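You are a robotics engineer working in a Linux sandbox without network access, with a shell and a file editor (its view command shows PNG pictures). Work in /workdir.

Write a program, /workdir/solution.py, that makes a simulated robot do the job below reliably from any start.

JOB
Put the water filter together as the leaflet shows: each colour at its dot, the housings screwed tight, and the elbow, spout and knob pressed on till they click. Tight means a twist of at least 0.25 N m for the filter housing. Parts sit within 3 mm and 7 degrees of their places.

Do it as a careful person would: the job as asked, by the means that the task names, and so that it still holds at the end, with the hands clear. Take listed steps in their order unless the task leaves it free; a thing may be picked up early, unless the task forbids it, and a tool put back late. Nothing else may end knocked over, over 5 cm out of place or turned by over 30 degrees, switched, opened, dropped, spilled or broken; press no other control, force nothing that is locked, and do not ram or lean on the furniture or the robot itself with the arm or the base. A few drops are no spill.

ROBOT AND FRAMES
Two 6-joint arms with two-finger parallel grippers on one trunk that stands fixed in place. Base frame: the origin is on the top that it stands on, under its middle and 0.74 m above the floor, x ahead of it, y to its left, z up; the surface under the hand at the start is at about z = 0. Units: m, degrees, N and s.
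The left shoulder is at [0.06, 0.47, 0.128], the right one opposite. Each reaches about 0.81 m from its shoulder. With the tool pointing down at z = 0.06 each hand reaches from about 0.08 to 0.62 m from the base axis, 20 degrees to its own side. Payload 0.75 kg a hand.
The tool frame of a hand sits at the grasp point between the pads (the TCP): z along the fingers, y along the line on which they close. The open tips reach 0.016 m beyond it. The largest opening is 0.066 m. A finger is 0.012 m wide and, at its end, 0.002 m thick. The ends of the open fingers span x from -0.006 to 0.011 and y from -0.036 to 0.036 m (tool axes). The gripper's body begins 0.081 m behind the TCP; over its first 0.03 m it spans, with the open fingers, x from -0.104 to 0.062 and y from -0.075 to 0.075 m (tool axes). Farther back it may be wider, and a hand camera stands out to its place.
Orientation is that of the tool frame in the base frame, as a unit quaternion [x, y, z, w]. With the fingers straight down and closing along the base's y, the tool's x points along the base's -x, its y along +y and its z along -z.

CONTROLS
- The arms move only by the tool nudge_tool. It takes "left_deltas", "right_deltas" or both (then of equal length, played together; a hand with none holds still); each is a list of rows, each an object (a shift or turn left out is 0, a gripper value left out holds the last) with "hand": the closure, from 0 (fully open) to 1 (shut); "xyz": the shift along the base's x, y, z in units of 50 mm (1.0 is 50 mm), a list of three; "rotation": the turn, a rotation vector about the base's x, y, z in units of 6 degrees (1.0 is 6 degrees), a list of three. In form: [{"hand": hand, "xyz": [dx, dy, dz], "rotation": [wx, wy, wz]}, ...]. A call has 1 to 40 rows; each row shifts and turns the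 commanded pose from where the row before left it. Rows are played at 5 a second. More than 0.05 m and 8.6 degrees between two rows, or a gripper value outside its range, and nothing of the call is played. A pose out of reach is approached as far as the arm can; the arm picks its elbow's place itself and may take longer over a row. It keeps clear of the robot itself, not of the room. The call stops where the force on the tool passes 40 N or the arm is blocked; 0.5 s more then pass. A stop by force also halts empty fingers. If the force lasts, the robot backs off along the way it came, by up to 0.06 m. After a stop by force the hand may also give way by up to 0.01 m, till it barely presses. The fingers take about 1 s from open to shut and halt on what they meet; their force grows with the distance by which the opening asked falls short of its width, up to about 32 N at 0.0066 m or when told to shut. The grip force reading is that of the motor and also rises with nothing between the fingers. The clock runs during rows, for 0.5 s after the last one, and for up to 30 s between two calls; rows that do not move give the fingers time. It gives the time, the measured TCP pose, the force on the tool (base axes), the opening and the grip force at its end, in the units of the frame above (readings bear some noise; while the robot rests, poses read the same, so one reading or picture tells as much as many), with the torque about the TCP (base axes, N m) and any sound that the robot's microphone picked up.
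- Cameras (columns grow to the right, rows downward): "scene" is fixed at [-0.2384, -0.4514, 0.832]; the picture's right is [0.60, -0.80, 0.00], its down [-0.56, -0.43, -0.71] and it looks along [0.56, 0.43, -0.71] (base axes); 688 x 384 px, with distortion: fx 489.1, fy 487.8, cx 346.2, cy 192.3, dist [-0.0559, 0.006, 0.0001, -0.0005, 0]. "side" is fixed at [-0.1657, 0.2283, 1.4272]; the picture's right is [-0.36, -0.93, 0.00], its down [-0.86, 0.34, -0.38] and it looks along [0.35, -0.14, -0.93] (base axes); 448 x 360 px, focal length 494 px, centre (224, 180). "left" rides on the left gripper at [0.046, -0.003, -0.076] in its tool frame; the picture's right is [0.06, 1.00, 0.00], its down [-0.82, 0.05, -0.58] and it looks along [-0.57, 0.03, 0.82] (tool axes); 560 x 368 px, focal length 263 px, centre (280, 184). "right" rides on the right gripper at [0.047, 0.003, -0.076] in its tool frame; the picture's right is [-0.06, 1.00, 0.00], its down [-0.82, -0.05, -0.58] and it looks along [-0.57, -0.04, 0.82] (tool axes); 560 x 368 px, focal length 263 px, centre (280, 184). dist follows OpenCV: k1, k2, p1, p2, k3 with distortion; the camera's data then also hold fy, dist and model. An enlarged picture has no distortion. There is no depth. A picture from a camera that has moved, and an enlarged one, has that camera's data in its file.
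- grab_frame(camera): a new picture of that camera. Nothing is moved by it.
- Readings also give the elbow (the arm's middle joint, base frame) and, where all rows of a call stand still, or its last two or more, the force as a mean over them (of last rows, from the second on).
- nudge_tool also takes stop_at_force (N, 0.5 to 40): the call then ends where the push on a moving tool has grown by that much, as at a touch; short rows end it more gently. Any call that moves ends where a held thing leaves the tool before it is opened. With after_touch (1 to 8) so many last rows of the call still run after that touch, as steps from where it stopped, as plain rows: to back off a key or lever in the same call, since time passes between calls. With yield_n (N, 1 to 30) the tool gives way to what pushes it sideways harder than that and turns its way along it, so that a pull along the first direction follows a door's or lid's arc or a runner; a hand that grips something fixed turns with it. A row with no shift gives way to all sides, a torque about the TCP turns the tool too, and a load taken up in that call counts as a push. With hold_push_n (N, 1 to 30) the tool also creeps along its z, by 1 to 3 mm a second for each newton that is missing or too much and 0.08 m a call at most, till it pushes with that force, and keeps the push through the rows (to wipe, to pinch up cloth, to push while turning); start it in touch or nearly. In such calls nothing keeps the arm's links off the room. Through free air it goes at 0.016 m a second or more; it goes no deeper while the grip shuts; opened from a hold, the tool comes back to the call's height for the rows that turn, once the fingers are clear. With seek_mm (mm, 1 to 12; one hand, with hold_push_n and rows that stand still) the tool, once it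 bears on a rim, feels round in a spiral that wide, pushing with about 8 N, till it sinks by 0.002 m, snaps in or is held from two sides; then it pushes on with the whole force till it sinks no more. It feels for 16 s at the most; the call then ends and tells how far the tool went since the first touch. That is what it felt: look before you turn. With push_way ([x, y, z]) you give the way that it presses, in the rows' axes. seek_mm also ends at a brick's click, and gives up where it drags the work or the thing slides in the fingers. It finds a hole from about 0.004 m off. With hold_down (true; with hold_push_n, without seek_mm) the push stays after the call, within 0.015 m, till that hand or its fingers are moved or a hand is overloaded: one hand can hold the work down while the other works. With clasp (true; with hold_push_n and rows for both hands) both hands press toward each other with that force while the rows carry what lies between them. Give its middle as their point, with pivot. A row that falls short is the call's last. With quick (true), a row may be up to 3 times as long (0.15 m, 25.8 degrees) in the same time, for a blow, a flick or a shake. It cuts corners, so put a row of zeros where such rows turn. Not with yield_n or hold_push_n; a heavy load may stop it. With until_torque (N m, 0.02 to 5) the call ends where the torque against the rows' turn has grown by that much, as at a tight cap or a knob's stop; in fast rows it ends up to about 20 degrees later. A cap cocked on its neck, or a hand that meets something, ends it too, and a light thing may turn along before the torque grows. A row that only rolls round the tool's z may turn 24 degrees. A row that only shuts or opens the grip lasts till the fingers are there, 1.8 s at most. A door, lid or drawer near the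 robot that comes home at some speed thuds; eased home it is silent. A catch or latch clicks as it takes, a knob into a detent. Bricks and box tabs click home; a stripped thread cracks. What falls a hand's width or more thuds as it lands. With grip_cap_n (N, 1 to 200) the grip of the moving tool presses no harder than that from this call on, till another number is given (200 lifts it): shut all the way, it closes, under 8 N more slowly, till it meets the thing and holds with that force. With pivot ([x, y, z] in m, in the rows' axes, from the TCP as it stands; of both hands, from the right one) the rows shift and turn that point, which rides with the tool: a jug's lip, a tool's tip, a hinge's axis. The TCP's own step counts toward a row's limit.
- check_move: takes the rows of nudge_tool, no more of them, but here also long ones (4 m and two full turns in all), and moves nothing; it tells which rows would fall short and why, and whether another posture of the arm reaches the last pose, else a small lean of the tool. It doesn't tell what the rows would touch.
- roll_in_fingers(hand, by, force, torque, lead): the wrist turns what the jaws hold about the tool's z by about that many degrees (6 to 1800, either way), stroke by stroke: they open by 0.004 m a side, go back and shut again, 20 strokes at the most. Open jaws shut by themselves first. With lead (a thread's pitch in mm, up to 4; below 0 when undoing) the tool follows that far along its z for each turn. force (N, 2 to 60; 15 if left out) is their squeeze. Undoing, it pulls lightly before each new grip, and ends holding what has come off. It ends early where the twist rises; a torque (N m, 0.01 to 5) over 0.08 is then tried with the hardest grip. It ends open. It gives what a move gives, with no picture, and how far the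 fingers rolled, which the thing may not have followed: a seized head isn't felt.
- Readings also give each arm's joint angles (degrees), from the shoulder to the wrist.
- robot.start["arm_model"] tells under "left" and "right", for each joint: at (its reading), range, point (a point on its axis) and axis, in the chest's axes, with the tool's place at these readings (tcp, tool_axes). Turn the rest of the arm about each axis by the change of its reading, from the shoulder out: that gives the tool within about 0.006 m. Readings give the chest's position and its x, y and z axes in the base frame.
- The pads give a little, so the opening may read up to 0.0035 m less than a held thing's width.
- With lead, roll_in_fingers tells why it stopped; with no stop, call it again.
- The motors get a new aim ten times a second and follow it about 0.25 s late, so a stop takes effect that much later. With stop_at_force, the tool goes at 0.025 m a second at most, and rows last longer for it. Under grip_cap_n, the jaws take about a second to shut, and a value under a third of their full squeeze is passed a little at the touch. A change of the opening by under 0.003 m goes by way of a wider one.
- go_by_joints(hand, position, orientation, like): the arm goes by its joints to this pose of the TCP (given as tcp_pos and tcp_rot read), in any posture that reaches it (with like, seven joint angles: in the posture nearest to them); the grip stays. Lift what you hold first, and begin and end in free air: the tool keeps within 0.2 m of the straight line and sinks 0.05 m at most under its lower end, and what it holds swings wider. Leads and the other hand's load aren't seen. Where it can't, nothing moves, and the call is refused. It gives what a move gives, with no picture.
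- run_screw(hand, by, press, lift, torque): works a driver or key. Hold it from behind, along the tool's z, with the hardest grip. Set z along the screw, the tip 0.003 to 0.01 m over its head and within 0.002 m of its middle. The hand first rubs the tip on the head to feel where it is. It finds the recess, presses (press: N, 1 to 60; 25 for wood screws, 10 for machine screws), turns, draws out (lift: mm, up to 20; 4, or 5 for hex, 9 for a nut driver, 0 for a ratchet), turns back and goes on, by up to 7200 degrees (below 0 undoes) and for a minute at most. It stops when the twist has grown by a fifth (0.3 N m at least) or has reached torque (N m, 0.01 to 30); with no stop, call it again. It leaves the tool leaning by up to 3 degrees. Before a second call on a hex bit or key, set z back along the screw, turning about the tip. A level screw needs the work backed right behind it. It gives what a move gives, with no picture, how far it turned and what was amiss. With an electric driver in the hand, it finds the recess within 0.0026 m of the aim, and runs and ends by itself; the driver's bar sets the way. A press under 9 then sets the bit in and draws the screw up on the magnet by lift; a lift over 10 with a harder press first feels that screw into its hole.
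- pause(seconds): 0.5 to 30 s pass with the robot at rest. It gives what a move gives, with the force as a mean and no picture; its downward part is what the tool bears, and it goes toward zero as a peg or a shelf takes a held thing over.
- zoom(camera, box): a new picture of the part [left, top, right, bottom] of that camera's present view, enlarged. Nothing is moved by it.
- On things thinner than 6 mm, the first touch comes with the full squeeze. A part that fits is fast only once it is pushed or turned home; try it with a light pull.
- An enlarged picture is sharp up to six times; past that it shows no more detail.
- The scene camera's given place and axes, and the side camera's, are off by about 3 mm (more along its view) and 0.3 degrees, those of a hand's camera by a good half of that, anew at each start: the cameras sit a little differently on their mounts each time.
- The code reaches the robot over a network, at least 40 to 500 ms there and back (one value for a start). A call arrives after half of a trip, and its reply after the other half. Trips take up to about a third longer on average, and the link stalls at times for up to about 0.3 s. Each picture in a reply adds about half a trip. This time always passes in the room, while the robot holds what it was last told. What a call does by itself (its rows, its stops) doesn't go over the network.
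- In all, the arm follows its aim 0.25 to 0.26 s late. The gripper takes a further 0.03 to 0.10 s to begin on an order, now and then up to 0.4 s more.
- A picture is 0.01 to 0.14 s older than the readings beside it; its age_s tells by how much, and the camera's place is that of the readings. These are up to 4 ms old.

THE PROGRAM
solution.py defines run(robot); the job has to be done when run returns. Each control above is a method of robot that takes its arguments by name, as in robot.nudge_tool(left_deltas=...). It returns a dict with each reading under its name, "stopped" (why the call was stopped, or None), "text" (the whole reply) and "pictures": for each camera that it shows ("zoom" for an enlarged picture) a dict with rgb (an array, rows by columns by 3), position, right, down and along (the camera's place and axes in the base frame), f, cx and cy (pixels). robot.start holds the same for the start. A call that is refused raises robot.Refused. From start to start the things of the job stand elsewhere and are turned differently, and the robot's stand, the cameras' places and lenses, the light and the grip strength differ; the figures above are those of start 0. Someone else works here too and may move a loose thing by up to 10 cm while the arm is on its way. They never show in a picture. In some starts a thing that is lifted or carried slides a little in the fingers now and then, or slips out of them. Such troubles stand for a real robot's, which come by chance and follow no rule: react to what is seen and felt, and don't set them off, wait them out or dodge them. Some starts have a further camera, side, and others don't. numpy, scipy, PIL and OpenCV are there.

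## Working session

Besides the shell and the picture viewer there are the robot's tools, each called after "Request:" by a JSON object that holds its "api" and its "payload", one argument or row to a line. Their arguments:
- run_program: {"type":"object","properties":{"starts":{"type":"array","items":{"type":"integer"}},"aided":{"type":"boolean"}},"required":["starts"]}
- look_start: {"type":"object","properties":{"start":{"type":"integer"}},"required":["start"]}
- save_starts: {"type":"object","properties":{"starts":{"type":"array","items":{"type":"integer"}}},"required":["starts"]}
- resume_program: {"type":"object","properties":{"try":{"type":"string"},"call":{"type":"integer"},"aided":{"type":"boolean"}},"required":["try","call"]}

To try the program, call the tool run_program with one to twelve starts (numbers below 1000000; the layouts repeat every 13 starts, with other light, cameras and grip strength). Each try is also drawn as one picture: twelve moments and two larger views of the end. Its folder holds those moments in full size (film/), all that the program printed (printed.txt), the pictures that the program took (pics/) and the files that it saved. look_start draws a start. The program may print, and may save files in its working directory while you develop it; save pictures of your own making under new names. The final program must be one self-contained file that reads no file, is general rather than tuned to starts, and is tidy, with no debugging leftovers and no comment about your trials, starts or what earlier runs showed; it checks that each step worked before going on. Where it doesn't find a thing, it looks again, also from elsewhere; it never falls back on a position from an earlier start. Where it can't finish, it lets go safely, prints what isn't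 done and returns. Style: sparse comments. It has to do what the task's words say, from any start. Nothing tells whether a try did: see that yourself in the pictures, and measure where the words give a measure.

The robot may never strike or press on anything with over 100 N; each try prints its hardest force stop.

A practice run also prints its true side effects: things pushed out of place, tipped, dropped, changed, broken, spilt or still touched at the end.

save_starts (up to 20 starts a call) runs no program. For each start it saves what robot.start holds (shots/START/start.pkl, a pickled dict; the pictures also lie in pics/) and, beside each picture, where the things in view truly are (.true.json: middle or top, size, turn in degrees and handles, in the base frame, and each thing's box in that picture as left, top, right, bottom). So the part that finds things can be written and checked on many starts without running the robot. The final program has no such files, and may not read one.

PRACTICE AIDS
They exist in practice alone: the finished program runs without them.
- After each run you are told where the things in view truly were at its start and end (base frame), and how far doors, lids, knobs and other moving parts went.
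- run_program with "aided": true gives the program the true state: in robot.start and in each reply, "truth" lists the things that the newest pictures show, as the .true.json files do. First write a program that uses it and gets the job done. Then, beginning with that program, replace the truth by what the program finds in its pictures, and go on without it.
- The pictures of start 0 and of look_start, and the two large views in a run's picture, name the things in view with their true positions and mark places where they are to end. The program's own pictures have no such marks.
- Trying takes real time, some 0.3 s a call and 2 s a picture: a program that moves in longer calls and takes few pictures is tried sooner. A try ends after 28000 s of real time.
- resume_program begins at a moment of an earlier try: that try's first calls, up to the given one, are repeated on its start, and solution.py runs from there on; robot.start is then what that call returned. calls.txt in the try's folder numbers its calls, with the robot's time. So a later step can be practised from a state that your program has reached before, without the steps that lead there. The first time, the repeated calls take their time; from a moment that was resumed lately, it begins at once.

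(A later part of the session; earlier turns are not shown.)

```bash
cd /workdir/dev; cat src/k_job.py
```

```text
# ---------------------------------------------------------------- the job

CARTRIDGES = {-85: 'sediment cartridge', 0: 'carbon cartridge', 85: 'mineral cartridge'}
PITCH, THREAD = 2 * MM, 1090 * DEG
TIGHT, TIGHT_ENOUGH = 0.34, 0.27  # N m beyond the wrist's own friction


class Seat:
    """A part's place on the base (mm, degrees); it meets its guide at entry above that, and is free of all at rise."""

    def __init__(self, kind, x, y, z, entry, rise=0, yaw=0):
        self.kind, self.place = kind, pose(rot_z(yaw * DEG), np.array([x, y, z]) * MM)
        self.entry, self.rise = entry * MM, (max(entry, rise) + 9) * MM
        self.done, self.tries = False, 0
        self.part, self.lift, self.left = None, 0.0, THREAD  # a housing not yet tight, its height and the turn to go


def leaflet_steps():
    return [[Seat('seal', x, 31, 27, 12.5, 35) for x in CARTRIDGES],
            [Seat('washer', x, 31, 39.5, 22.5) for x in CARTRIDGES],
            [Seat(kind, x, 31, 45, 17) for x, kind in CARTRIDGES.items()],
            [Seat('cap', x, 31, 100, 7) for x in CARTRIDGES],
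            [Seat('housing', x, 31, 31, 81) for x in (0, -85, 85)],
            [Seat('flow limiter', -100, -42, 34, 8.5), Seat('check valve', 100, -42, 34, 8.5)],
            [Seat('elbow', -100, -42, 26.5, 15.7, 26, 180), Seat('spout', 100, -42, 26.5, 15.7, 26)],
            [Seat('knob', 0, -42, 27, 13)]]


class Job(Handling):
    def __init__(self, robot):
        super().__init__(robot)
        self.steps = leaflet_steps()
        self.seats = sum(self.steps, [])
        self.upset = False

    def mark(self, seat, done):
        """Notes whether a seat is filled; what is in place counts as part of the base."""
        seat.done, seat.part = done, None
        self.placed, self.base.shape = [Thing(s.kind, s.place) for s in self.seats if s.done], BASE
        for part in self.placed:
            self.base.shape = self.base.shape.joined(part.shape, part.T)

    def sits(self, arm, seat, part):
        """Whether the part is seen on its seat; a housing may still stand high on its thread."""
        housing = part.kind == 'housing'
        off = self.misfit(arm, part, moved(seat.place, UP * seat.lift))
        if off is None or norm(off[:2]) > 2.5 * MM or norm(off[3:5]) > max(5.5 * DEG, 2.6 * MM / part.shape.reach):
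            return False
        if housing:
            seat.lift += off[2]
        return -3 * MM < seat.lift < 8 * MM if housing else -4.5 * MM < off[2] < 2.6 * MM

    def accept(self, seat, part):
        if part.kind == 'housing' and seat.part is None:
            seat.part = part
        else:
            self.parts.remove(part)
            self.mark(seat, True)
            self.note('DONE', seat.kind) #D
        self.busy = None

    def fill(self, seat):
        """Moves a part onto the seat, or to a spare spot from which that is easier."""
        loose = [t for t in self.parts if t.kind == seat.kind and all(s.part is not t for s in self.seats)]
        if not loose:
            raise Trouble(f'no {seat.kind} is to be seen')
        move, part = min([(plan(self, t, self.base.T @ seat.place, seat.rise), t) for t in loose], key=lambda m: m[0].cost)
        self.busy, arm = part, move.arm
        if arm is None:
            raise Trouble(f'no grip on the {seat.kind} is within reach')
        self.note('PLAN', seat.kind, seat.place[:2, 3] * 1e3, arm.side, move.final, move.cost, angle_between(move.take[:3, 2], -UP) / DEG, angle_between(move.put[:3, 2], -UP) / DEG, part.centre * 1e3) #D
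        part.T = move.start.part.T
        end = move.put @ inv(move.take) @ part.T
        self.pick(arm, part, move.take)
        if not move.final:
            return self.set_down(arm, end)
        self.sounds = ''
        T = self.start_in(arm, seat, end)
        foot = apply(arm.grasp, (0, 0, 0))
        if part.kind == 'housing':
            self.enter(arm, T, 9 * MM)
            seat.lift, seat.left = 6 * MM, THREAD
        elif part.kind in PRESSED:
            self.press_on(arm, foot, T)
        elif part.kind != 'washer':
            left = arm.lower(foot, T[:3, 3] - UP * 1.5 * MM, 0.005, steer=False, patience=0.007)
            self.note('down', left * 1e3 - 1.5, arm.force) #D
        self.let_go(arm)
        if not self.sits(arm, seat, part) and 'snap' not in self.sounds:
            raise Trouble(f'the {part.kind} is not in its seat')
        self.accept(seat, part)

    def press_on(self, arm, foot, T):
        arm.lower(foot, T[:3, 3] + UP * 4 * MM, 0.004, steer=False, patience=0.004)
        for _ in range(9):
            if 'snap' in self.sounds:
                return
            arm.plumb(-UP * 3 * MM, foot)
            self.note('press', (apply(arm.T, foot) - T[:3, 3]) * 1e3, arm.force) #D
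        if 'snap' not in self.sounds:
            raise Trouble(f'the {arm.held.kind} does not click')

    def screw(self, seat):
        """Turns the housing stroke by stroke, and at the end by little, till it is tight."""
        self.busy = part = seat.part
        arm, grip, twists = plan_strokes(self, part)
        first, last = twists[0], twists[-1]
        self.note('strokes', arm.side, angle_between(grip[:3, 2], -UP) / DEG, (first - last) / DEG) #D

        def tool(twist):
            return pose(rot_z(twist), part.T[:3, 3]) @ grip

        def turn(start, stop, down=0.0, free=True):
            angles = np.linspace(start, stop, int(np.ceil(abs(stop - start) / (15.1 * DEG))) + 2)[1:]
            arm.sweep((moved(tool(a), -UP * down) for a in angles), free=free)

        self.park(self.other(arm))
        arm.grip(OPEN)
        at = middle = (first + last) / 2
        self.travel(arm, arm.nearly(backed(tool(at), 0.035)))
        self.sight_upright(arm, part)
        arm.line(tool(at), 0.008)
        idle, peak, slips, end = [0.09], 0.0, 0, min(seat.left, 0) - 450 * DEG
        while peak < TIGHT and slips < 3 and seat.left > end:
            turn(at, first)
            self.sight_upright(arm, part)
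            arm.lower(TIP, apply(tool(first), TIP) + UP * 3 * MM, 0.005)
            arm.trim(TIP, apply(tool(first), TIP) - UP * 3 * MM, 1.5 * MM)
            arm.grip(0)
            at, width, loads = first, arm.gap, [0.0, 0.0]
            down = tool(0)[2, 3] - arm.T[2, 3] + (4 if len(idle) == 1 else 2) * MM
            while at > last + DEG and peak < TIGHT:
                step = min(np.clip(seat.left - 45 * DEG, (5 if peak > 0.1 else 9) * DEG, 61 * DEG), at - last)
                turn(at, at - step, down, free=False)
                at, seat.left = at - step, seat.left - step
                self.note('  turn', seat.left / DEG, arm.twist, arm.force, (apply(arm.T, TIP) - apply(tool(at), TIP)) * 1e3, arm.gap * 1e3) #D
                loads.append(arm.twist - np.median(idle))
                idle += [arm.twist] * int(seat.left > 60 * DEG)
                peak = max(peak, loads[-1])
                if arm.gap < width - 0.8 * MM or 0.2 < loads[-3] > loads[-1] - 0.015:
                    slips += peak > 0.15
                    break
            arm.grip(OPEN)
        turn(at, middle)
        arm.line(backed(arm.T, 0.04), 0.01)
        seat.lift = max(0.0, seat.left / (360 * DEG) * PITCH)
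        self.note('screwed', peak, slips, seat.left / DEG) #D
        if not self.sits(arm, seat, part) or seat.lift > 2 * MM or peak < TIGHT_ENOUGH:
            raise Trouble('the housing is not tight')
        self.accept(seat, part)

    def sight_upright(self, arm, part):
        """Follows a housing, and the base under it, between the open fingers."""
        view, before = self.picture(arm.side), part.T
        top, middle = UP * 0.8 * part.shape.height, part.centre
        for reach in (0.005, 0.003):
            fit(part, [view], self.things(part), reach, [0.003, 0.003, 0.002, 0.03, 0.03, 0.01], before)
        self.note('upright', part.score, (part.T[:3, 3] - before[:3, 3]) * 1e3, part.axis, view=view, thing=part) #D
        if part.score < 0.85 * part.shape.close:
            raise Trouble(f'the {part.kind} is not where it was')
        part.T = pose(None, apply(part.T, top) - top)
        self.calibration.x[self.calibration.base][:2] += 0.7 * (part.centre - middle)[:2]
        self.calibration.loosen_base(norm((part.centre - middle)[:2]))
        self.base.T = self.calibration.base_pose()

    def free_hands(self):
        for arm in self.arms.values():
            if arm.holds():
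                self.put_aside(arm)
            elif arm.gap < OPEN - 0.003 or apply(arm.T, TIP)[2] < TALLEST:
                arm.held = None
                arm.sync()
                if arm.gap > 0.002:  # shut fingers may stand within a ring
                    arm.grip(max(arm.gap, opening(self.busy.shape)) if self.busy else OPEN)
                with contextlib.suppress(Trouble):
                    arm.line(backed(arm.T, 0.03), 0.01)
            self.lift_clear(arm)
            arm.grip(OPEN)

    def check_base(self):
        """Looks at each seat that a loose part may have left or fallen into."""
        self.locate_base()
        for column in {tuple(s.place[:2, 3]) for s in self.seats}:
            seats = [s for s in self.seats if tuple(s.place[:2, 3]) == column]
            filled = sum(s.done for s in seats)
            if filled < len(seats) and seats[filled].kind in self.missing() and seats[filled].kind not in PRESSED:
                if self.check_seat(seats[filled]):
                    continue
            for seat in seats[:filled][::-1]:
                if seat.kind in PRESSED or seat.kind == 'housing' or self.check_seat(seat):
                    break

    def check_seat(self, seat):
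        part, was_done, misses = Thing(seat.kind, self.base.T @ seat.place), seat.done, 0
        arm = self.nearest(part.centre)
        self.mark(seat, False)
        self.parts.append(part)
        for turn in (0, 70, -70, 120):
            with contextlib.suppress(Trouble):
                self.look(arm, part.centre, 0.24, turn=turn, below=16)
                seat.lift = 3 * MM * (seat.kind == 'housing')
                if self.sits(arm, seat, part):
                    seat.left = min(seat.left, seat.lift / PITCH * 360 * DEG - 100 * DEG)
                    self.accept(seat, part)
                    return True
                misses += 1
            if misses > was_done:
                break
        self.parts.remove(part)
        self.mark(seat, was_done and misses < 2)
        return seat.done

    def recover(self):
        """Frees the hands, checks the base and finds what has gone astray."""
        kept = any(arm.holds() for arm in self.arms.values())
        spot = self.base.centre if self.busy is None else self.busy.centre
        self.free_hands()
        if self.busy in self.parts and not kept:
            self.parts.remove(self.busy)
            self.lost.append(self.busy)
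            for seat in self.seats:
                seat.part = None if seat.part is self.busy else seat.part
        if (np.abs(apply(inv(self.base.T), spot)[:2]) < BASE.box[:2] + 0.06).all():
            with self.warily():
                self.check_base()
        self.search(spot)
        self.busy, self.upset = None, False

    def assemble(self):
        for _ in range(120):
            waiting = next((step for step in self.steps if not all(s.done for s in step)), None)
            if waiting is None:
                return
            seat = min((s for s in waiting if not s.done), key=lambda s: s.tries // 5)
            seat.tries += 1
            if seat.tries > 24:
                return
            try:
                if self.upset:
                    self.recover()
                elif seat.part:
                    self.screw(seat)
                else:
                    self.fill(seat)
            except Trouble as trouble:
                print(f'Trouble: {trouble}.')
                self.note('TROUBLE', trouble, *[np.r_[apply(a.T, TIP) * 1e3, a.gap * 1e3] for a in self.arms.values()]) #D
                self.upset = True
            self.robot.progress(self) #D

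    def withdraw(self):
        with contextlib.suppress(Trouble):
            self.free_hands()
        for arm in self.arms.values():
            with contextlib.suppress(Trouble):
                self.park(arm)


def run(robot):
    job = Job(robot)
    try:
        job.survey()
        job.assemble()
    except Trouble as trouble:
        print(f'Trouble: {trouble}.')
    job.withdraw()
    undone = [seat.kind for seat in job.seats if not seat.done]
    print('Not done: ' + ', '.join(undone) if undone else 'The filter is put together.')
```

```bash
cd /workdir/dev; cat src/j_handle.py
```

```text
# ---------------------------------------------------------------- handling parts

class Handling(Survey):
    def close_up(self, arm, part):
        """A picture from the hand and an enlargement of the part in it."""
        wide = self.picture(arm.side)
        return wide, self.enlarged(wide, part.centre, 0.008 + 1.1 * part.shape.reach)

    def sight_part(self, arm, part, reach):
        """Refines a loose part's pose from where the hand is."""
        wide, close = self.close_up(arm, part)
        before, others = part.T, self.things(part)
        edges = Edges(wide, part, others)
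        if reach > 0.005 and len(edges) > 12:
            part.T = moved(part.T, wide.shift_for(part.centre, edges.best_shift(reach)[0]))
        tilt = 0.02 if part.axis[2] > 0.998 else 0.1
        spread, anchor = [0.008, 0.008, 0.002, tilt, tilt, 0.2], part.T
        fit(part, [wide], others, 0.005, spread, anchor)
        fit(part, [close], others, 0.002, spread, anchor)
        part.T = aligned(part.shape, part.T, before)
        self.note('sight', part.kind, part.score, (part.T[:3, 3] - before[:3, 3]) * 1e3, 'z', part.T[2, 3] * 1e3, 'tilt', angle_between(part.axis, UP) / DEG, view=close, thing=part) #D
        if part.score < part.shape.close * 0.7 ** self.doubts(part):
            part.T = before
            raise Trouble(f'the {part.kind} is not where it was')
        if reversed_ends(part, [close]) > 0.08:
            part.T, self.busy = flipped(part.shape, part.T), None
            raise Trouble(f'the {part.kind} is the other way up')

    def sight_held(self, arm, view):
        """Measures how the part sits in the fingers, where it may have slid or swung."""
        part, tool = arm.held, self.calibration.tool(arm.side, view.q)
        anchor, others, tips = tool @ arm.grasp, self.things(part), apply(tool, TIP)
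        axes = np.c_[unit(np.cross(tool[:3, 1], anchor[:3, 2])), tool[:3, 1], anchor[:3, 2]]

        def settled(slide, swing):
            guess = moved(pose(rot(tool[:3, 1] * swing * DEG), tips) @ pose(None, -tips) @ anchor, -UP * slide)
            option = part.at(guess)
            for reach in (0.004, 0.0015):
                fit(option, [view], others, reach, [0.004, 0.001, 0.004, 1.5 * DEG, 8 * DEG, 8 * DEG], guess, axes)
            return option

        best = settled(0, 0)
        if best.score < max(0.45, 0.75 * part.score):
            slips = [settled(slide, swing) for slide in np.arange(0, 0.4 * part.shape.height, 0.005) for swing in (0, -15, 15, -32, 32)]
            best = max([best] + [t for t in slips if t.score > best.score + 0.1], key=lambda t: t.score)
        part.T, part.score, part.edges = best.T, best.score, best.edges
        self.note('held', part.kind, part.score, axes.T @ (part.centre - apply(anchor, part.shape.middle)) * 1e3, axes.T @ rot_vector(part.T[:3, :3] @ anchor[:3, :3].T) / DEG, view=view, thing=part) #D
        arm.grasp = inv(tool) @ part.T

    def local_base(self, view):
        """The base's pose as this one picture shows it, so that the arm's own errors cancel."""
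        for spread, reach in ((0.7 * MM, 0.005), (0.01, 0.02)):
            self.calibration.loosen_base(spread)
            if self.sight_base(view, reach):
                break
        else:
            self.note('nobase', view=view, thing=self.base) #D
            raise Trouble('the base is not where it was')
        base = self.base.at(self.base.T)
        fit(base, [view], self.things(self.base), 0.003, np.r_[[0.002] * 3, [0.2 * DEG] * 2, 0.4 * DEG])
        self.note('base', base.score, self.calibration.surprise, (base.T[:3, 3] - self.base.T[:3, 3]) * 1e3, self.calibration.x[44:47], view=view, thing=base) #D
        return base

    def base_view(self, arm, view):
        """The view, or if that shows too little of the base, one from farther back."""
        for _ in range(2):
            if len(Edges(view, self.base, self.things(self.base))) > 80:
                break
            self.travel(arm, arm.nearly(moved(arm.T, 0.055 * unit(arm.T[:3, 0] * [1, 1, 0]) + 0.015 * UP)))
            view = self.picture(arm.side)
            self.note('peek') #D
        return view

    def misfit(self, arm, part, place):
        """How far the part is from that place on the base, as a shift and a turn; None if it is not to be seen there."""
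        part.T = self.base.T @ place
        wide = self.base_view(arm, self.picture(arm.side))
        base = self.local_base(wide)
        close = self.enlarged(wide, part.centre, 0.008 + 1.1 * part.shape.reach)
        part.T = anchor = base.T @ place
        for reach in (0.004, 0.0015):
            fit(part, [close], [base] + self.things(part, self.base), reach, [0.001, 0.001, 0.005, 0.1, 0.1, 0.2], anchor)
        off = log_pose(inv(anchor) @ part.T)
        self.note('seated', part.kind, part.score, off[:3] * 1e3, off[3:] / DEG, view=close, thing=part) #D
        return off if part.score > 0.8 * min(part.shape.close, part.shape.least) else None

    def pick(self, arm, part, take):
        grip = inv(part.T) @ take
        self.park(self.other(arm))
        arm.grip(opening(part.shape))
        self.travel(arm, arm.nearly(backed(take, stand_off(part, take))))
        self.sight_part(arm, part, 0.015)
        near = max(stand_off(part, part.T @ grip) - 0.03, 0.012)
        arm.line(backed(part.T @ grip, near))
        self.sight_part(arm, part, 0.003)
        take = part.T @ grip
        self.tried.append(take)
        arm.line(moved(take, UP * 4 * MM), 0.008)
        arm.trim(TIP, apply(take, TIP), 1.2 * MM)
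        miss = arm.lower(TIP, apply(take, TIP) - UP * MM * (part.shape.height < 0.007), 0.004, steer=False)
        if miss > 4 * MM:
            raise Trouble(f'the fingers do not get down to the {part.kind}')
        before = (arm.T[:3, 3] - take[:3, 3]) * 1e3 #D
        arm.grip(0)
        self.note('grip', miss * 1e3, before, (arm.T[:3, 3] - take[:3, 3]) * 1e3, 'gap', arm.gap * 1e3, self.robot.last[arm.side + '_grip_force']) #D
        arm.grasp = inv(arm.T) @ part.T
        arm.grasp[1, 3] -= apply(arm.grasp, (0, 0, inv(arm.grasp)[2, 3]))[1]
        arm.held = part
        if arm.holds():
            arm.line(moved(arm.T, UP * max(0.02, self.depth(part) + 0.008)), 0.008)
        if not arm.holds():
            raise Trouble(f'the {part.kind} is not in the fingers')
        self.tried.pop()

    def depth(self, part):
        """How far the part must rise to be off whatever pin of the base it sits on."""
        low = apply(part.T, part.shape.hull)[:, 2].min()
        cones = self.base.shape.cones
        under = norm(apply(self.base.T, cones[:, :3])[:, :2] - part.T[:2, 3], axis=1) < part.shape.radius
        return cones[under, 3].max(initial=0) + self.base.T[2, 3] - low

    def carrying(self, arm, T):
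        """The tool's pose that has the held part at T."""
        return aligned(arm.held.shape, T, arm.T @ arm.grasp) @ inv(arm.grasp)

    def bring(self, arm, T, rise):
        """Carries the held part to above T, and measures how it sits in the fingers."""
        self.travel(arm, arm.nearly(moved(T @ inv(arm.grasp), UP * (rise + arm.held.shape.slide))))
        wide, close = self.close_up(arm, arm.held)
        self.sight_held(arm, close)
        return wide

    def let_go(self, arm):
        part, arm.held = arm.held, None
        arm.grip(opening(part.shape))
        arm.line(backed(arm.T, stand_off(part, arm.T)), 0.01)

    def set_down(self, arm, T):
        part = arm.held
        self.bring(arm, T, LIFT)
        arm.line(self.carrying(arm, moved(T, UP * 6 * MM)), 0.006)
        arm.lower(apply(arm.grasp, (0, 0, 0)), T[:3, 3] - UP * MM, 0.004, steer=False, patience=0.005)
        part.T = aligned(part.shape, pose(T[:3, :3], np.r_[part.T[:2, 3], T[2, 3]]), part.T)
        self.let_go(arm)

    def put_aside(self, arm):
        """Stands the held part on a spare spot; if it sits too far askew for that, lays it there as it comes."""
        part = arm.held
        self.lift_clear(arm)
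        places = part.centre, SHOULDER[arm.side]
        upright = [Site(self, part, pose(None, spot)).cost(arm, inv(arm.grasp), TWISTS) for spot in spare_spots(self, part, places, 7)]
        _, put = min(upright, key=lambda option: option[0], default=(0, None))
        if put is not None:
            return self.set_down(arm, put @ arm.grasp)
        for spot, pitch in itertools.product(spare_spots(self, part, places, 7, lying=True), (0, 20, 40)):
            T = resting(part.kind, downward(heading(spot - SHOULDER[arm.side]), pitch * DEG) @ arm.grasp[:3, :3], spot, spot[2] + 0.004).T
            if Site(self, part, T).cost(arm, inv(arm.grasp), (0,))[1] is not None:
                return self.set_down(arm, T)
        raise Trouble(f'there is no room to put the {part.kind} down')

    def enter(self, arm, T, entry):
        """Lowers the held part till its foot is just past the entry of its seat T; True if it got there."""
        part, foot = arm.held, apply(arm.grasp, (0, 0, 0))
        goal = self.carrying(arm, moved(T, UP * (entry + 8 * MM)))
        shift = goal[:3, 3] - arm.T[:3, 3]
        if norm(shift[:2]) > 0.005 or abs(shift[2]) > 0.007 or norm(log_pose(inv(goal) @ arm.T)[3:]) > 2 * DEG:
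            arm.line(goal, 0.006)
        gate = T[:3, 3] + UP * (entry + 4.5 * MM)
        arm.lower(foot, gate, 0.004)
        arm.trim(foot, gate)
        left = arm.lower(foot, T[:3, 3] + UP * (entry - 3.5 * MM), 0.004, patience=0.007)
        self.note('enter', left * 1e3, (part.T[:3, 3] - T[:3, 3]) * 1e3, angle_between(part.axis, T[:3, 2]) / DEG, arm.force) #D
        return left < (1.3 if part.kind == 'washer' else 2) * MM

    def start_in(self, arm, seat, end):
        """Brings the held part to its seat and starts it there; returns the seat's pose as the hand sees it."""
        part = arm.held
        wide, lean, aside = self.bring(arm, end, seat.rise), np.zeros(3), np.zeros(3)
        self.tried.append(end @ inv(arm.grasp))
        view = self.base_view(arm, wide)
        base = self.local_base(view)
        if view is not wide or norm((base.T @ seat.place - part.T)[:2, 3]) > 0.012:
            self.bring(arm, aligned(part.shape, base.T @ seat.place, part.T), seat.rise)
        for _ in range(4):
            T = moved(base.T @ seat.place, aside)
            entered = self.enter(arm, T, seat.entry)
            before = part.T
            self.sight_held(arm, self.close_up(arm, part)[1])
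            tipping = (part.axis - before[:3, 2]) * [1, 1, 0]
            if entered and (part.kind in PRESSED or (norm(tipping) < 7 * DEG and part.T[2, 3] - before[2, 3] < 2.5 * MM)):
                self.tried.pop()
                return T
            lean, aside = lean + tipping, aside - 0.9 * MM * unit(tipping) * (norm(tipping) > 2.5 * DEG)
            arm.line(moved(arm.T, UP * 0.014), 0.006)
            if norm(lean) > 12 * DEG:
                break
            wide, close = self.close_up(arm, part)
            self.sight_held(arm, close)
            if len(Edges(wide, self.base, self.things(self.base))) > 80:
                base = self.local_base(wide)
        raise Trouble(f'the {part.kind} does not go in')
```

```bash
cd /workdir/dev; cat src/h_survey.py src/i_plan.py
```

```text
TABLE_LOW, TABLE_HIGH = (0.02, -0.56), (0.66, 0.58)
SCAN = (0.47, 0.27), (0.5, 0.45), (0.3, 0.42), (0.18, 0.3), (0.15, 0.1), (0.3, 0.2)
CORNERS = (0.62, 0.3), (0.62, 0.5), (0.22, 0.55), (0.04, 0.25), (0.5, 0.05)
WANTED = {'housing': 3, 'cap': 3, 'mineral cartridge': 1, 'washer': 3, 'flow limiter': 1, 'check valve': 1,
          'carbon cartridge': 1, 'seal': 3, 'knob': 1, 'sediment cartridge': 1, 'elbow': 1, 'spout': 1}


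class Survey(Rig):
    def first_look(self):
        """Finds the board, the leaflet and the base with the fixed cameras; returns their enlarged pictures."""
        views = [self.picture(camera) for camera in self.fixed]
        self.board = find_board(views)
        self.leaflet = find_leaflet(views, self.board)
        for arm in self.arms.values():
            arm.sync()
            self.sight_fingers(arm, self.picture(arm.side))
            self.park(arm)
        views = [view for camera in self.fixed for view in self.tiles(camera, TABLE_LOW, TABLE_HIGH, 1100)]
        self.base = find_base(views, self.things(), BASE)
        if self.base is None:
            raise Trouble('the base is not to be seen')
        self.calibration.free_base(self.base.T, 0.02)
        for camera in self.fixed:
            for view in self.tiles(camera, self.base.centre - 0.02, self.base.centre + 0.02, 1200)[:1]:
                views.append(view)
                self.sight_base(view, 0.015)
        return views

    def calibrate(self, arm):
        """Looks at the base from varied postures; returns the pictures."""
        views, sighted = [], 0
        near = self.base.centre + 0.04 * unit((SHOULDER[arm.side] - self.base.centre) * [1, 1, 0])
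        for distance, turn, pitch, below in ((0.36, 0, 10, 20), (0.3, 60, 0, 16), (0.3, 130, -20, 16), (0.27, 0, -10, 14),
                                             (0.3, -70, 10, 16), (0.36, -25, 35, 20), (0.27, 25, 30, 16)):
            try:
                views.append(self.look(arm, near, distance, turn=turn * np.sign(SHOULDER[arm.side][1]), pitch=pitch, below=below))
            except Trouble:
                continue
            self.sight_fingers(arm, views[-1])
            sighted += self.sight_base(views[-1], 0.05 if sighted < 1 else 0.02 if sighted < 4 else 0.01)
        if sighted < 4:
            raise Trouble(f'the {arm.side} hand camera does not find the base')
        return views

    def scan(self, arm, turn=0.0, spots=SCAN):
        """Pictures of the arm's half of the table."""
        views = []
        for x, y in spots:
            try:
                views.append(self.look(arm, (x, y * np.sign(SHOULDER[arm.side][1]), 0), 0.34, turn=turn, pitch=0, below=17))
            except Trouble:
                continue
        return views

    def missing(self):
        there = [t.kind for t in self.parts + self.placed]
        return {kind: count - there.count(kind) for kind, count in WANTED.items() if count > there.count(kind)}

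    def doubts(self, part):
        """How often a part at this very place has not borne a closer look."""
        return sum(t.kind == part.kind and norm(t.centre - part.centre) < 0.008 for t in self.lost)

    def gather(self, views, area=(TABLE_LOW, TABLE_HIGH), doubts=1, shadowy=False):
        """Adds the missing parts that the views show."""
        for view in views:
            view.refresh()
            view.shadowy = shadowy
        placed = [t.at(self.base.T @ t.T) for t in self.placed]
        for kind, count in self.missing().items():
            lost = [t for t in self.lost if t.kind == kind]
            spare = any(self.doubts(t) > 1 for t in lost)
            found = find_parts(kind, count + spare, views, self.things(), placed, area, astray=bool(lost))
            found = [t for t in found if self.doubts(t) <= doubts and t.score > t.shape.least + 0.1 * shadowy]
            found = sorted(found, key=lambda t: 0.15 * self.doubts(t) - t.score)[:count]
            self.parts += found
            for t in found: self.note('found', kind, t.score, t.centre * 1e3, angle_between(t.axis, UP) / DEG) #D
        for view in views:
            view.maps = {}

    def lift_clear(self, arm):
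        tip = apply(arm.T, TIP)[2] - (arm.held.shape.reach if arm.held else 0)
        goal = arm.raised(arm.q, TALLEST + 0.03 - tip) if tip < TALLEST + 0.02 else None
        if goal is not None:
            self.travel(arm, goal)

    @contextlib.contextmanager
    def warily(self):
        """While parts are astray, the hands keep above the tallest."""
        for arm in self.arms.values():
            self.lift_clear(arm)
        self.floor = TALLEST
        try:
            yield
        finally:
            self.floor = 0

    def nearest(self, spot):
        """The arm that is nearer to the spot; the other one makes way."""
        arm = min(self.arms.values(), key=lambda a: norm(SHOULDER[a.side] - spot))
        self.park(self.other(arm))
        return arm

    def locate_base(self):
        arm = self.nearest(self.base.centre)
        view = self.look(arm, self.base.centre, 0.34, below=17)
        self.calibration.loosen_base(0.01)
        if not self.sight_base(view, 0.02):
            self.park(arm)
            views = [view] + [view for camera in self.fixed for view in self.tiles(camera, TABLE_LOW, TABLE_HIGH, 1100)]
            found = find_base(views, self.things(self.base), self.base.shape)
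            if found is None:
                raise Trouble('the base is not to be seen')
            self.calibration.free_base(found.T, 0.01)
            self.base.T = found.T

    def search(self, spot=None):
        """Looks for the missing parts: first about the spot, then over the whole table."""
        edges = [apply(self.board.T, corner)[:2] for corner in TABLE_TOP]
        if spot is not None and self.missing():
            spot, views = np.r_[spot[:2], 0.03], []
            with self.warily():
                arm = self.nearest(spot)
                for turn, pitch in ((-60, 0), (60, 0), (0, 20)):
                    with contextlib.suppress(Trouble):
                        views.append(self.look(arm, spot, 0.3, turn=turn, pitch=pitch, below=16))
                self.park(arm)
            views += [view for camera in self.fixed for view in self.tiles(camera, spot - 0.1, spot + 0.1, 1100)]
            self.gather(views, (np.maximum(spot[:2] - 0.16, edges[0]), np.minimum(spot[:2] + 0.16, edges[1])))
        for turn, waist, spots in ((30, 0, SCAN), (-40, -20, SCAN + CORNERS)):
            if self.missing():
                views = []
                with self.warily():
                    for arm in self.arms.values():
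                        self.park(self.other(arm))
                        views += self.scan(arm, turn, spots)
                    for arm in self.arms.values():
                        self.park(arm, waist)
                views += [view for camera in self.fixed for view in self.tiles(camera, *edges, 1100)]
                for shadowy in (False, True):
                    self.gather(views, edges, 9, shadowy)

    def survey(self):
        views = self.first_look()
        for arm in self.arms.values():
            views += self.calibrate(arm) + self.scan(arm)
            self.park(arm)
        for view in views:
            view.refresh()
        fit(self.board, views, self.things(self.board), 0.008, LEVEL, doubt=0.002)
        self.gather(views)
        self.floor = 0
        self.search()


# ---------------------------------------------------------------- choosing grips

# How far above its foot (mm) the fingers may take each part; the first is the best.
GRIP_HEIGHTS = {'seal': (0,), 'washer': (0,), 'cap': (6,), 'housing': (68, 78, 52), 'flow limiter': (13.5,), 'check valve': (13.5,),
                'elbow': (18, 26), 'spout': (26, 18), 'knob': (11,), 'sediment cartridge': (42, 52),
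                'carbon cartridge': (42, 52), 'mineral cartridge': (42, 52)}
PITCHES = np.array([0, 8, 15, 22, 29, 36, 44, 52, 60, 68, -10, -20, -30, -40]) * DEG
ACROSS = np.array([90, 105, 75, 120, 60, 135, 45, 150, -90, -105, -75, -120, -60, -135]) * DEG
TWISTS = np.arange(0, 360, 15) * DEG
LIFT = 0.02


def gripping(shape, pitch, height):
    """The tool's pose in the frame of a part that it holds; flat rings are taken with the tips at their foot."""
    R, lean = downward(0, pitch), np.sin(pitch)
    if height == 0:
        return pose(R, UP * (4.7 - 4 * abs(lean)) * abs(lean) * MM - R @ (TIP + [4 * MM * lean, 0, 0]))
    return pose(R, UP * height * MM - R @ (TIP - UP * 3 * MM))


def aligned(shape, T, like):
    """The pose T, a round part's being twisted about its axis to be nearest to like."""
    M = T[:3, :3].T @ like[:3, :3]
    return T if len(shape.tube) else T @ pose(rot_z(np.arctan2(M[1, 0] - M[0, 1], M[0, 0] + M[1, 1])))


def opening(shape):
    return min(2 * shape.radius + 0.014, OPEN)


def backed(T, distance):
    return moved(T, -distance * T[:3, 2])


def stand_off(part, tool):
    """How far back from a grip the fingers are clear of the part, and the camera sees it well."""
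    points = apply(inv(tool) @ part.T, part.shape.hull)
    return max(TIP[2] - points[np.abs(points[:, 0]) < 0.03, 2].min() + 0.016, 0.04)


class Site:
    """A pose at which a part is taken or put down; it comes to or leaves it straight down or up, by rise."""

    def __init__(self, rig, part, T, rise=LIFT, turnable=True):
        self.part, self.rise, self.turnable, self.costs = Thing(part.kind, T), rise + part.shape.slide, turnable, {}
        self.tried = [tool for tool in rig.tried if norm(tool[:3, 3] - self.part.centre) < 0.06]
        self.obstacles = Obstacles(rig.board, rig.things(rig.board, part))

    def cost(self, arm, grip, twists):
        """The cost of the best way for the hand to be here with that grip, and the tool's pose for it."""
        key = arm.side, grip.tobytes(), tuple(twists)
        if key not in self.costs:
            options, best = [], (np.inf, None)
            for twist in twists:
                T = self.part.T @ pose(rot_z(twist)) @ grip
                q = arm.solve(T, exact=False) if T[2, 2] < -0.3 else None
                if q is not None:
                    near = np.minimum(q - JOINT_LOW, JOINT_HIGH - q)
                    skew = abs(T[2, 1]) if self.part.axis[2] < 0.99 else 0
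                    failed = sum(norm(T[:3, :3] - tool[:3, :3]) < 0.5 for tool in self.tried)
                    options.append((0.6 * np.exp(-near / (8 * DEG)).sum() + 0.04 * (q[3] ** 2 + q[5] ** 2) + 8 * skew ** 2 + failed, T))
            for cost, T in sorted(options, key=lambda o: o[0]):
                if cost >= best[0]:
                    break
                best = min(best, (cost + self.crowding(arm, T), T), key=lambda o: o[0])
            self.costs[key] = best
        return self.costs[key]

    def crowding(self, arm, T):
        back, worst = stand_off(self.part, T), 0
        poses = [moved(T, UP * 3 * MM), backed(T, back), moved(T, UP * self.rise), backed(T, back / 2), backed(T, back / 5)]
        path = [arm.solve(p, exact=False) for p in poses]
        if any(q is None or np.abs(q - path[0]).max() > 60 * DEG for q in path):
            return np.inf
        for i, q in enumerate(path):
            balls = arm.balls(q, opening(self.part.shape))
            room = self.obstacles.clearance(balls)
            fingers, body = room[-len(FINGER_BALLS):], room[:-len(FINGER_BALLS)].min()
            if i == 0:
                lifted = self.obstacles.clearance(balls[-len(FINGER_BALLS):] + [0, 0, 4 * MM, 0])
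                fingers = np.where(lifted - fingers > 3.9 * MM, fingers + 4 * MM * (fingers > 2.3 * MM), fingers)
            if fingers.min() < 1.5 * MM or body < 3 * MM or arm.folded(balls) < 0.005:
                return np.inf
            worst = max(worst, 2 * np.exp(-fingers.min() / (2 * MM)) + 2 * np.exp(-body / (6 * MM)))
        if norm(T[:2, 3] - SHOULDER[arm.side][:2]) < 0.26:
            worst += 8 * np.exp(-arm.cramped(path[0], opening(self.part.shape)) / (4 * MM))
        return worst


def grips_for(part, across=False):
    """Grips, from its top or across it, as (cost, the tool's pose in the part's frame, the twists that are left free)."""
    shape, grips = part.shape, []
    heights, pitches = ((shape.height / 2 / MM,), ACROSS) if across else (GRIP_HEIGHTS[part.kind], PITCHES)
    for (i, height), pitch in itertools.product(enumerate(heights), pitches):
        cost = 0.15 * i + ((abs(pitch) - across * np.pi / 2) / (35 * DEG)) ** 2 * (1 if pitch > 0 else 1.5)
        grip = gripping(shape, pitch, height)
        hand = np.vstack([HAND_BALLS, finger_balls(2 * shape.radius + 0.004)])
        for twist in TWISTS if len(shape.tube) else (0,):
            T = pose(rot_z(twist)) @ grip
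            balls = placed(T, hand)
            tube = (norm(balls[:, None, :3] - shape.tube[:, :3], axis=2) - balls[:, 3:] - shape.tube[:, 3]).min(initial=1)
            beside, beyond = norm(balls[:, :2], axis=1) - shape.radius, np.abs(balls[:, 2] - shape.height / 2) - shape.height / 2
            if tube > 4 * MM and (np.maximum(beside, beyond) - balls[:, 3]).min() > 0:
                grips.append((cost + np.exp(-tube / (4 * MM)), T, (0,) if len(shape.tube) else TWISTS))
    return grips


class Move:
    """One grip that carries a part from a site to another."""

    def __init__(self, cost=np.inf, arm=None, start=None, take=None, end=None, put=None):
        self.cost, self.arm, self.start, self.take, self.end, self.put = cost, arm, start, take, end, put


def best_move(arms, grips, starts, end, weight=1.0):
    best = Move()
    for (cost, grip, twists), arm, start in itertools.product(sorted(grips, key=lambda g: g[0]), arms, starts):
        if weight * cost < best.cost:
            first, take = start.cost(arm, grip, twists)
            if weight * cost + first < best.cost:
                second, put = end.cost(arm, grip, TWISTS if end.turnable else twists)
                if weight * cost + first + second < best.cost:
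                    best = Move(weight * cost + first + second, arm, start, take, end, put)
    return best


def plan_strokes(rig, part):
    """The arm, the grip and the run of its twists, clockwise, that turn the standing part best."""
    site, best = Site(rig, part, pose(None, part.T[:3, 3])), (0, None)
    for arm, pitch in itertools.product(rig.arms.values(), np.arange(0, 30, 4) * DEG):
        grip, runs = gripping(part.shape, pitch, 75), [[]]
        for twist in heading(part.centre - SHOULDER[arm.side]) + np.arange(90, -91, -15) * DEG:
            q = arm.solve(site.part.T @ pose(rot_z(twist)) @ grip, exact=False)
            if q is not None and q[2] > 40 * DEG and arm.clearance(q, site.obstacles, OPEN) > 0.008:
                runs[-1].append(twist)
            else:
                runs.append([])
        run = max(runs, key=len)
        best = max(best, ((len(run) - 1) * np.exp(-pitch / (25 * DEG)), (arm, grip, run)), key=lambda option: option[0])
    if best[1] is None:
        raise Trouble(f'there is no room to turn the {part.kind}')
    return best[1]


def spare_spots(rig, part, places, count, lying=False):
    """Level spots with free room, within easy reach of the arms nearest to the places."""
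    grid = np.mgrid[0.08:0.52:0.02, -0.42:0.43:0.02, 0:0:1j].reshape(3, -1).T
    size = part.shape.reach if lying else part.shape.radius
    levels = ground(rig.board, grid[:, None] + (size + 0.012) * circle(8))
    grid[:, 2] = levels[:, 0]
    grid = grid[np.ptp(levels, axis=1) == 0]
    room = free_room(grid, rig.things(part), rig.board) - size
    shoulders = [min(SHOULDER.values(), key=lambda s: norm(s - p)) for p in places]
    cost = sum(np.maximum(np.abs(norm((grid - s)[:, :2], axis=1) - 0.39) - 0.09, 0) for s in shoulders)
    cost += 1.5 * np.maximum(0.07 - room, 0) + 0.03 * norm(grid - places[0], axis=1)
    cost[room < 0.018] = np.inf
    spots = []
    while len(spots) < count and cost.min() < np.inf:
        spots.append(grid[cost.argmin()])
        cost[norm(grid - spots[-1], axis=1) < 0.05] = np.inf
    return spots


def plan_laying(rig, part, starts):
    """A move that lays the part on its side in such a way that it can then be stood up."""
    arms, across, grips = list(rig.arms.values()), grips_for(part, across=True), grips_for(part)
    level = rot(unit(np.cross(UP, part.axis + (1e-3, 0, 0))) * (np.pi / 2 - angle_between(part.axis, UP))) @ part.T[:3, :3]
    best, total = Move(), np.inf
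    for spot in spare_spots(rig, part, (part.centre,), 5, lying=True):
        standing = Site(rig, part, pose(None, spot))
        for yaw in TWISTS[::3] if total > 1.5 else ():
            lying = Site(rig, part, resting(part.kind, rot_z(yaw) @ level, spot, spot[2]).T, turnable=False)
            first = best_move(arms, across, starts, lying, 0.4)
            if first.cost < total:
                cost = first.cost + best_move(arms, grips, [lying], standing, 0.2).cost
                if cost < total:
                    best, total = first, cost
    return best, total + 6


def plan(rig, part, seat, rise):
    """The next move that brings the part toward its seat: straight there, or by way of a spare spot."""
    shape, arms, grips = part.shape, list(rig.arms.values()), grips_for(part)
    poses = [part.T, flipped(shape, part.T)] if shape.two_ended else [part.T]
    starts = [Site(rig, part, T) for T in poses]
    end = Site(rig, part, seat, rise, turnable=False)
    care = 5 if part.kind == 'washer' else 2
    best = best_move(arms, grips, starts, end, care)
    total = best.cost
    if total > 1.6:
        for spot in spare_spots(rig, part, (part.centre, seat[:3, 3]), 7):
            middle = Site(rig, part, pose(None, spot))
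            first = best_move(arms, grips, starts, middle, 0.2)
            if first.cost + 1 < total:
                turned = first.put @ inv(first.take) @ first.start.part.T
                cost = first.cost + 1 + best_move(arms, grips, [Site(rig, part, turned)], end, care).cost
                if cost < total:
                    best, total = first, cost
    if total > 7 and part.axis[2] < 0.8:
        best, total = min((best, total), plan_laying(rig, part, starts), key=lambda option: option[1])
    best.final, best.cost = best.end is end, total
    return best
```

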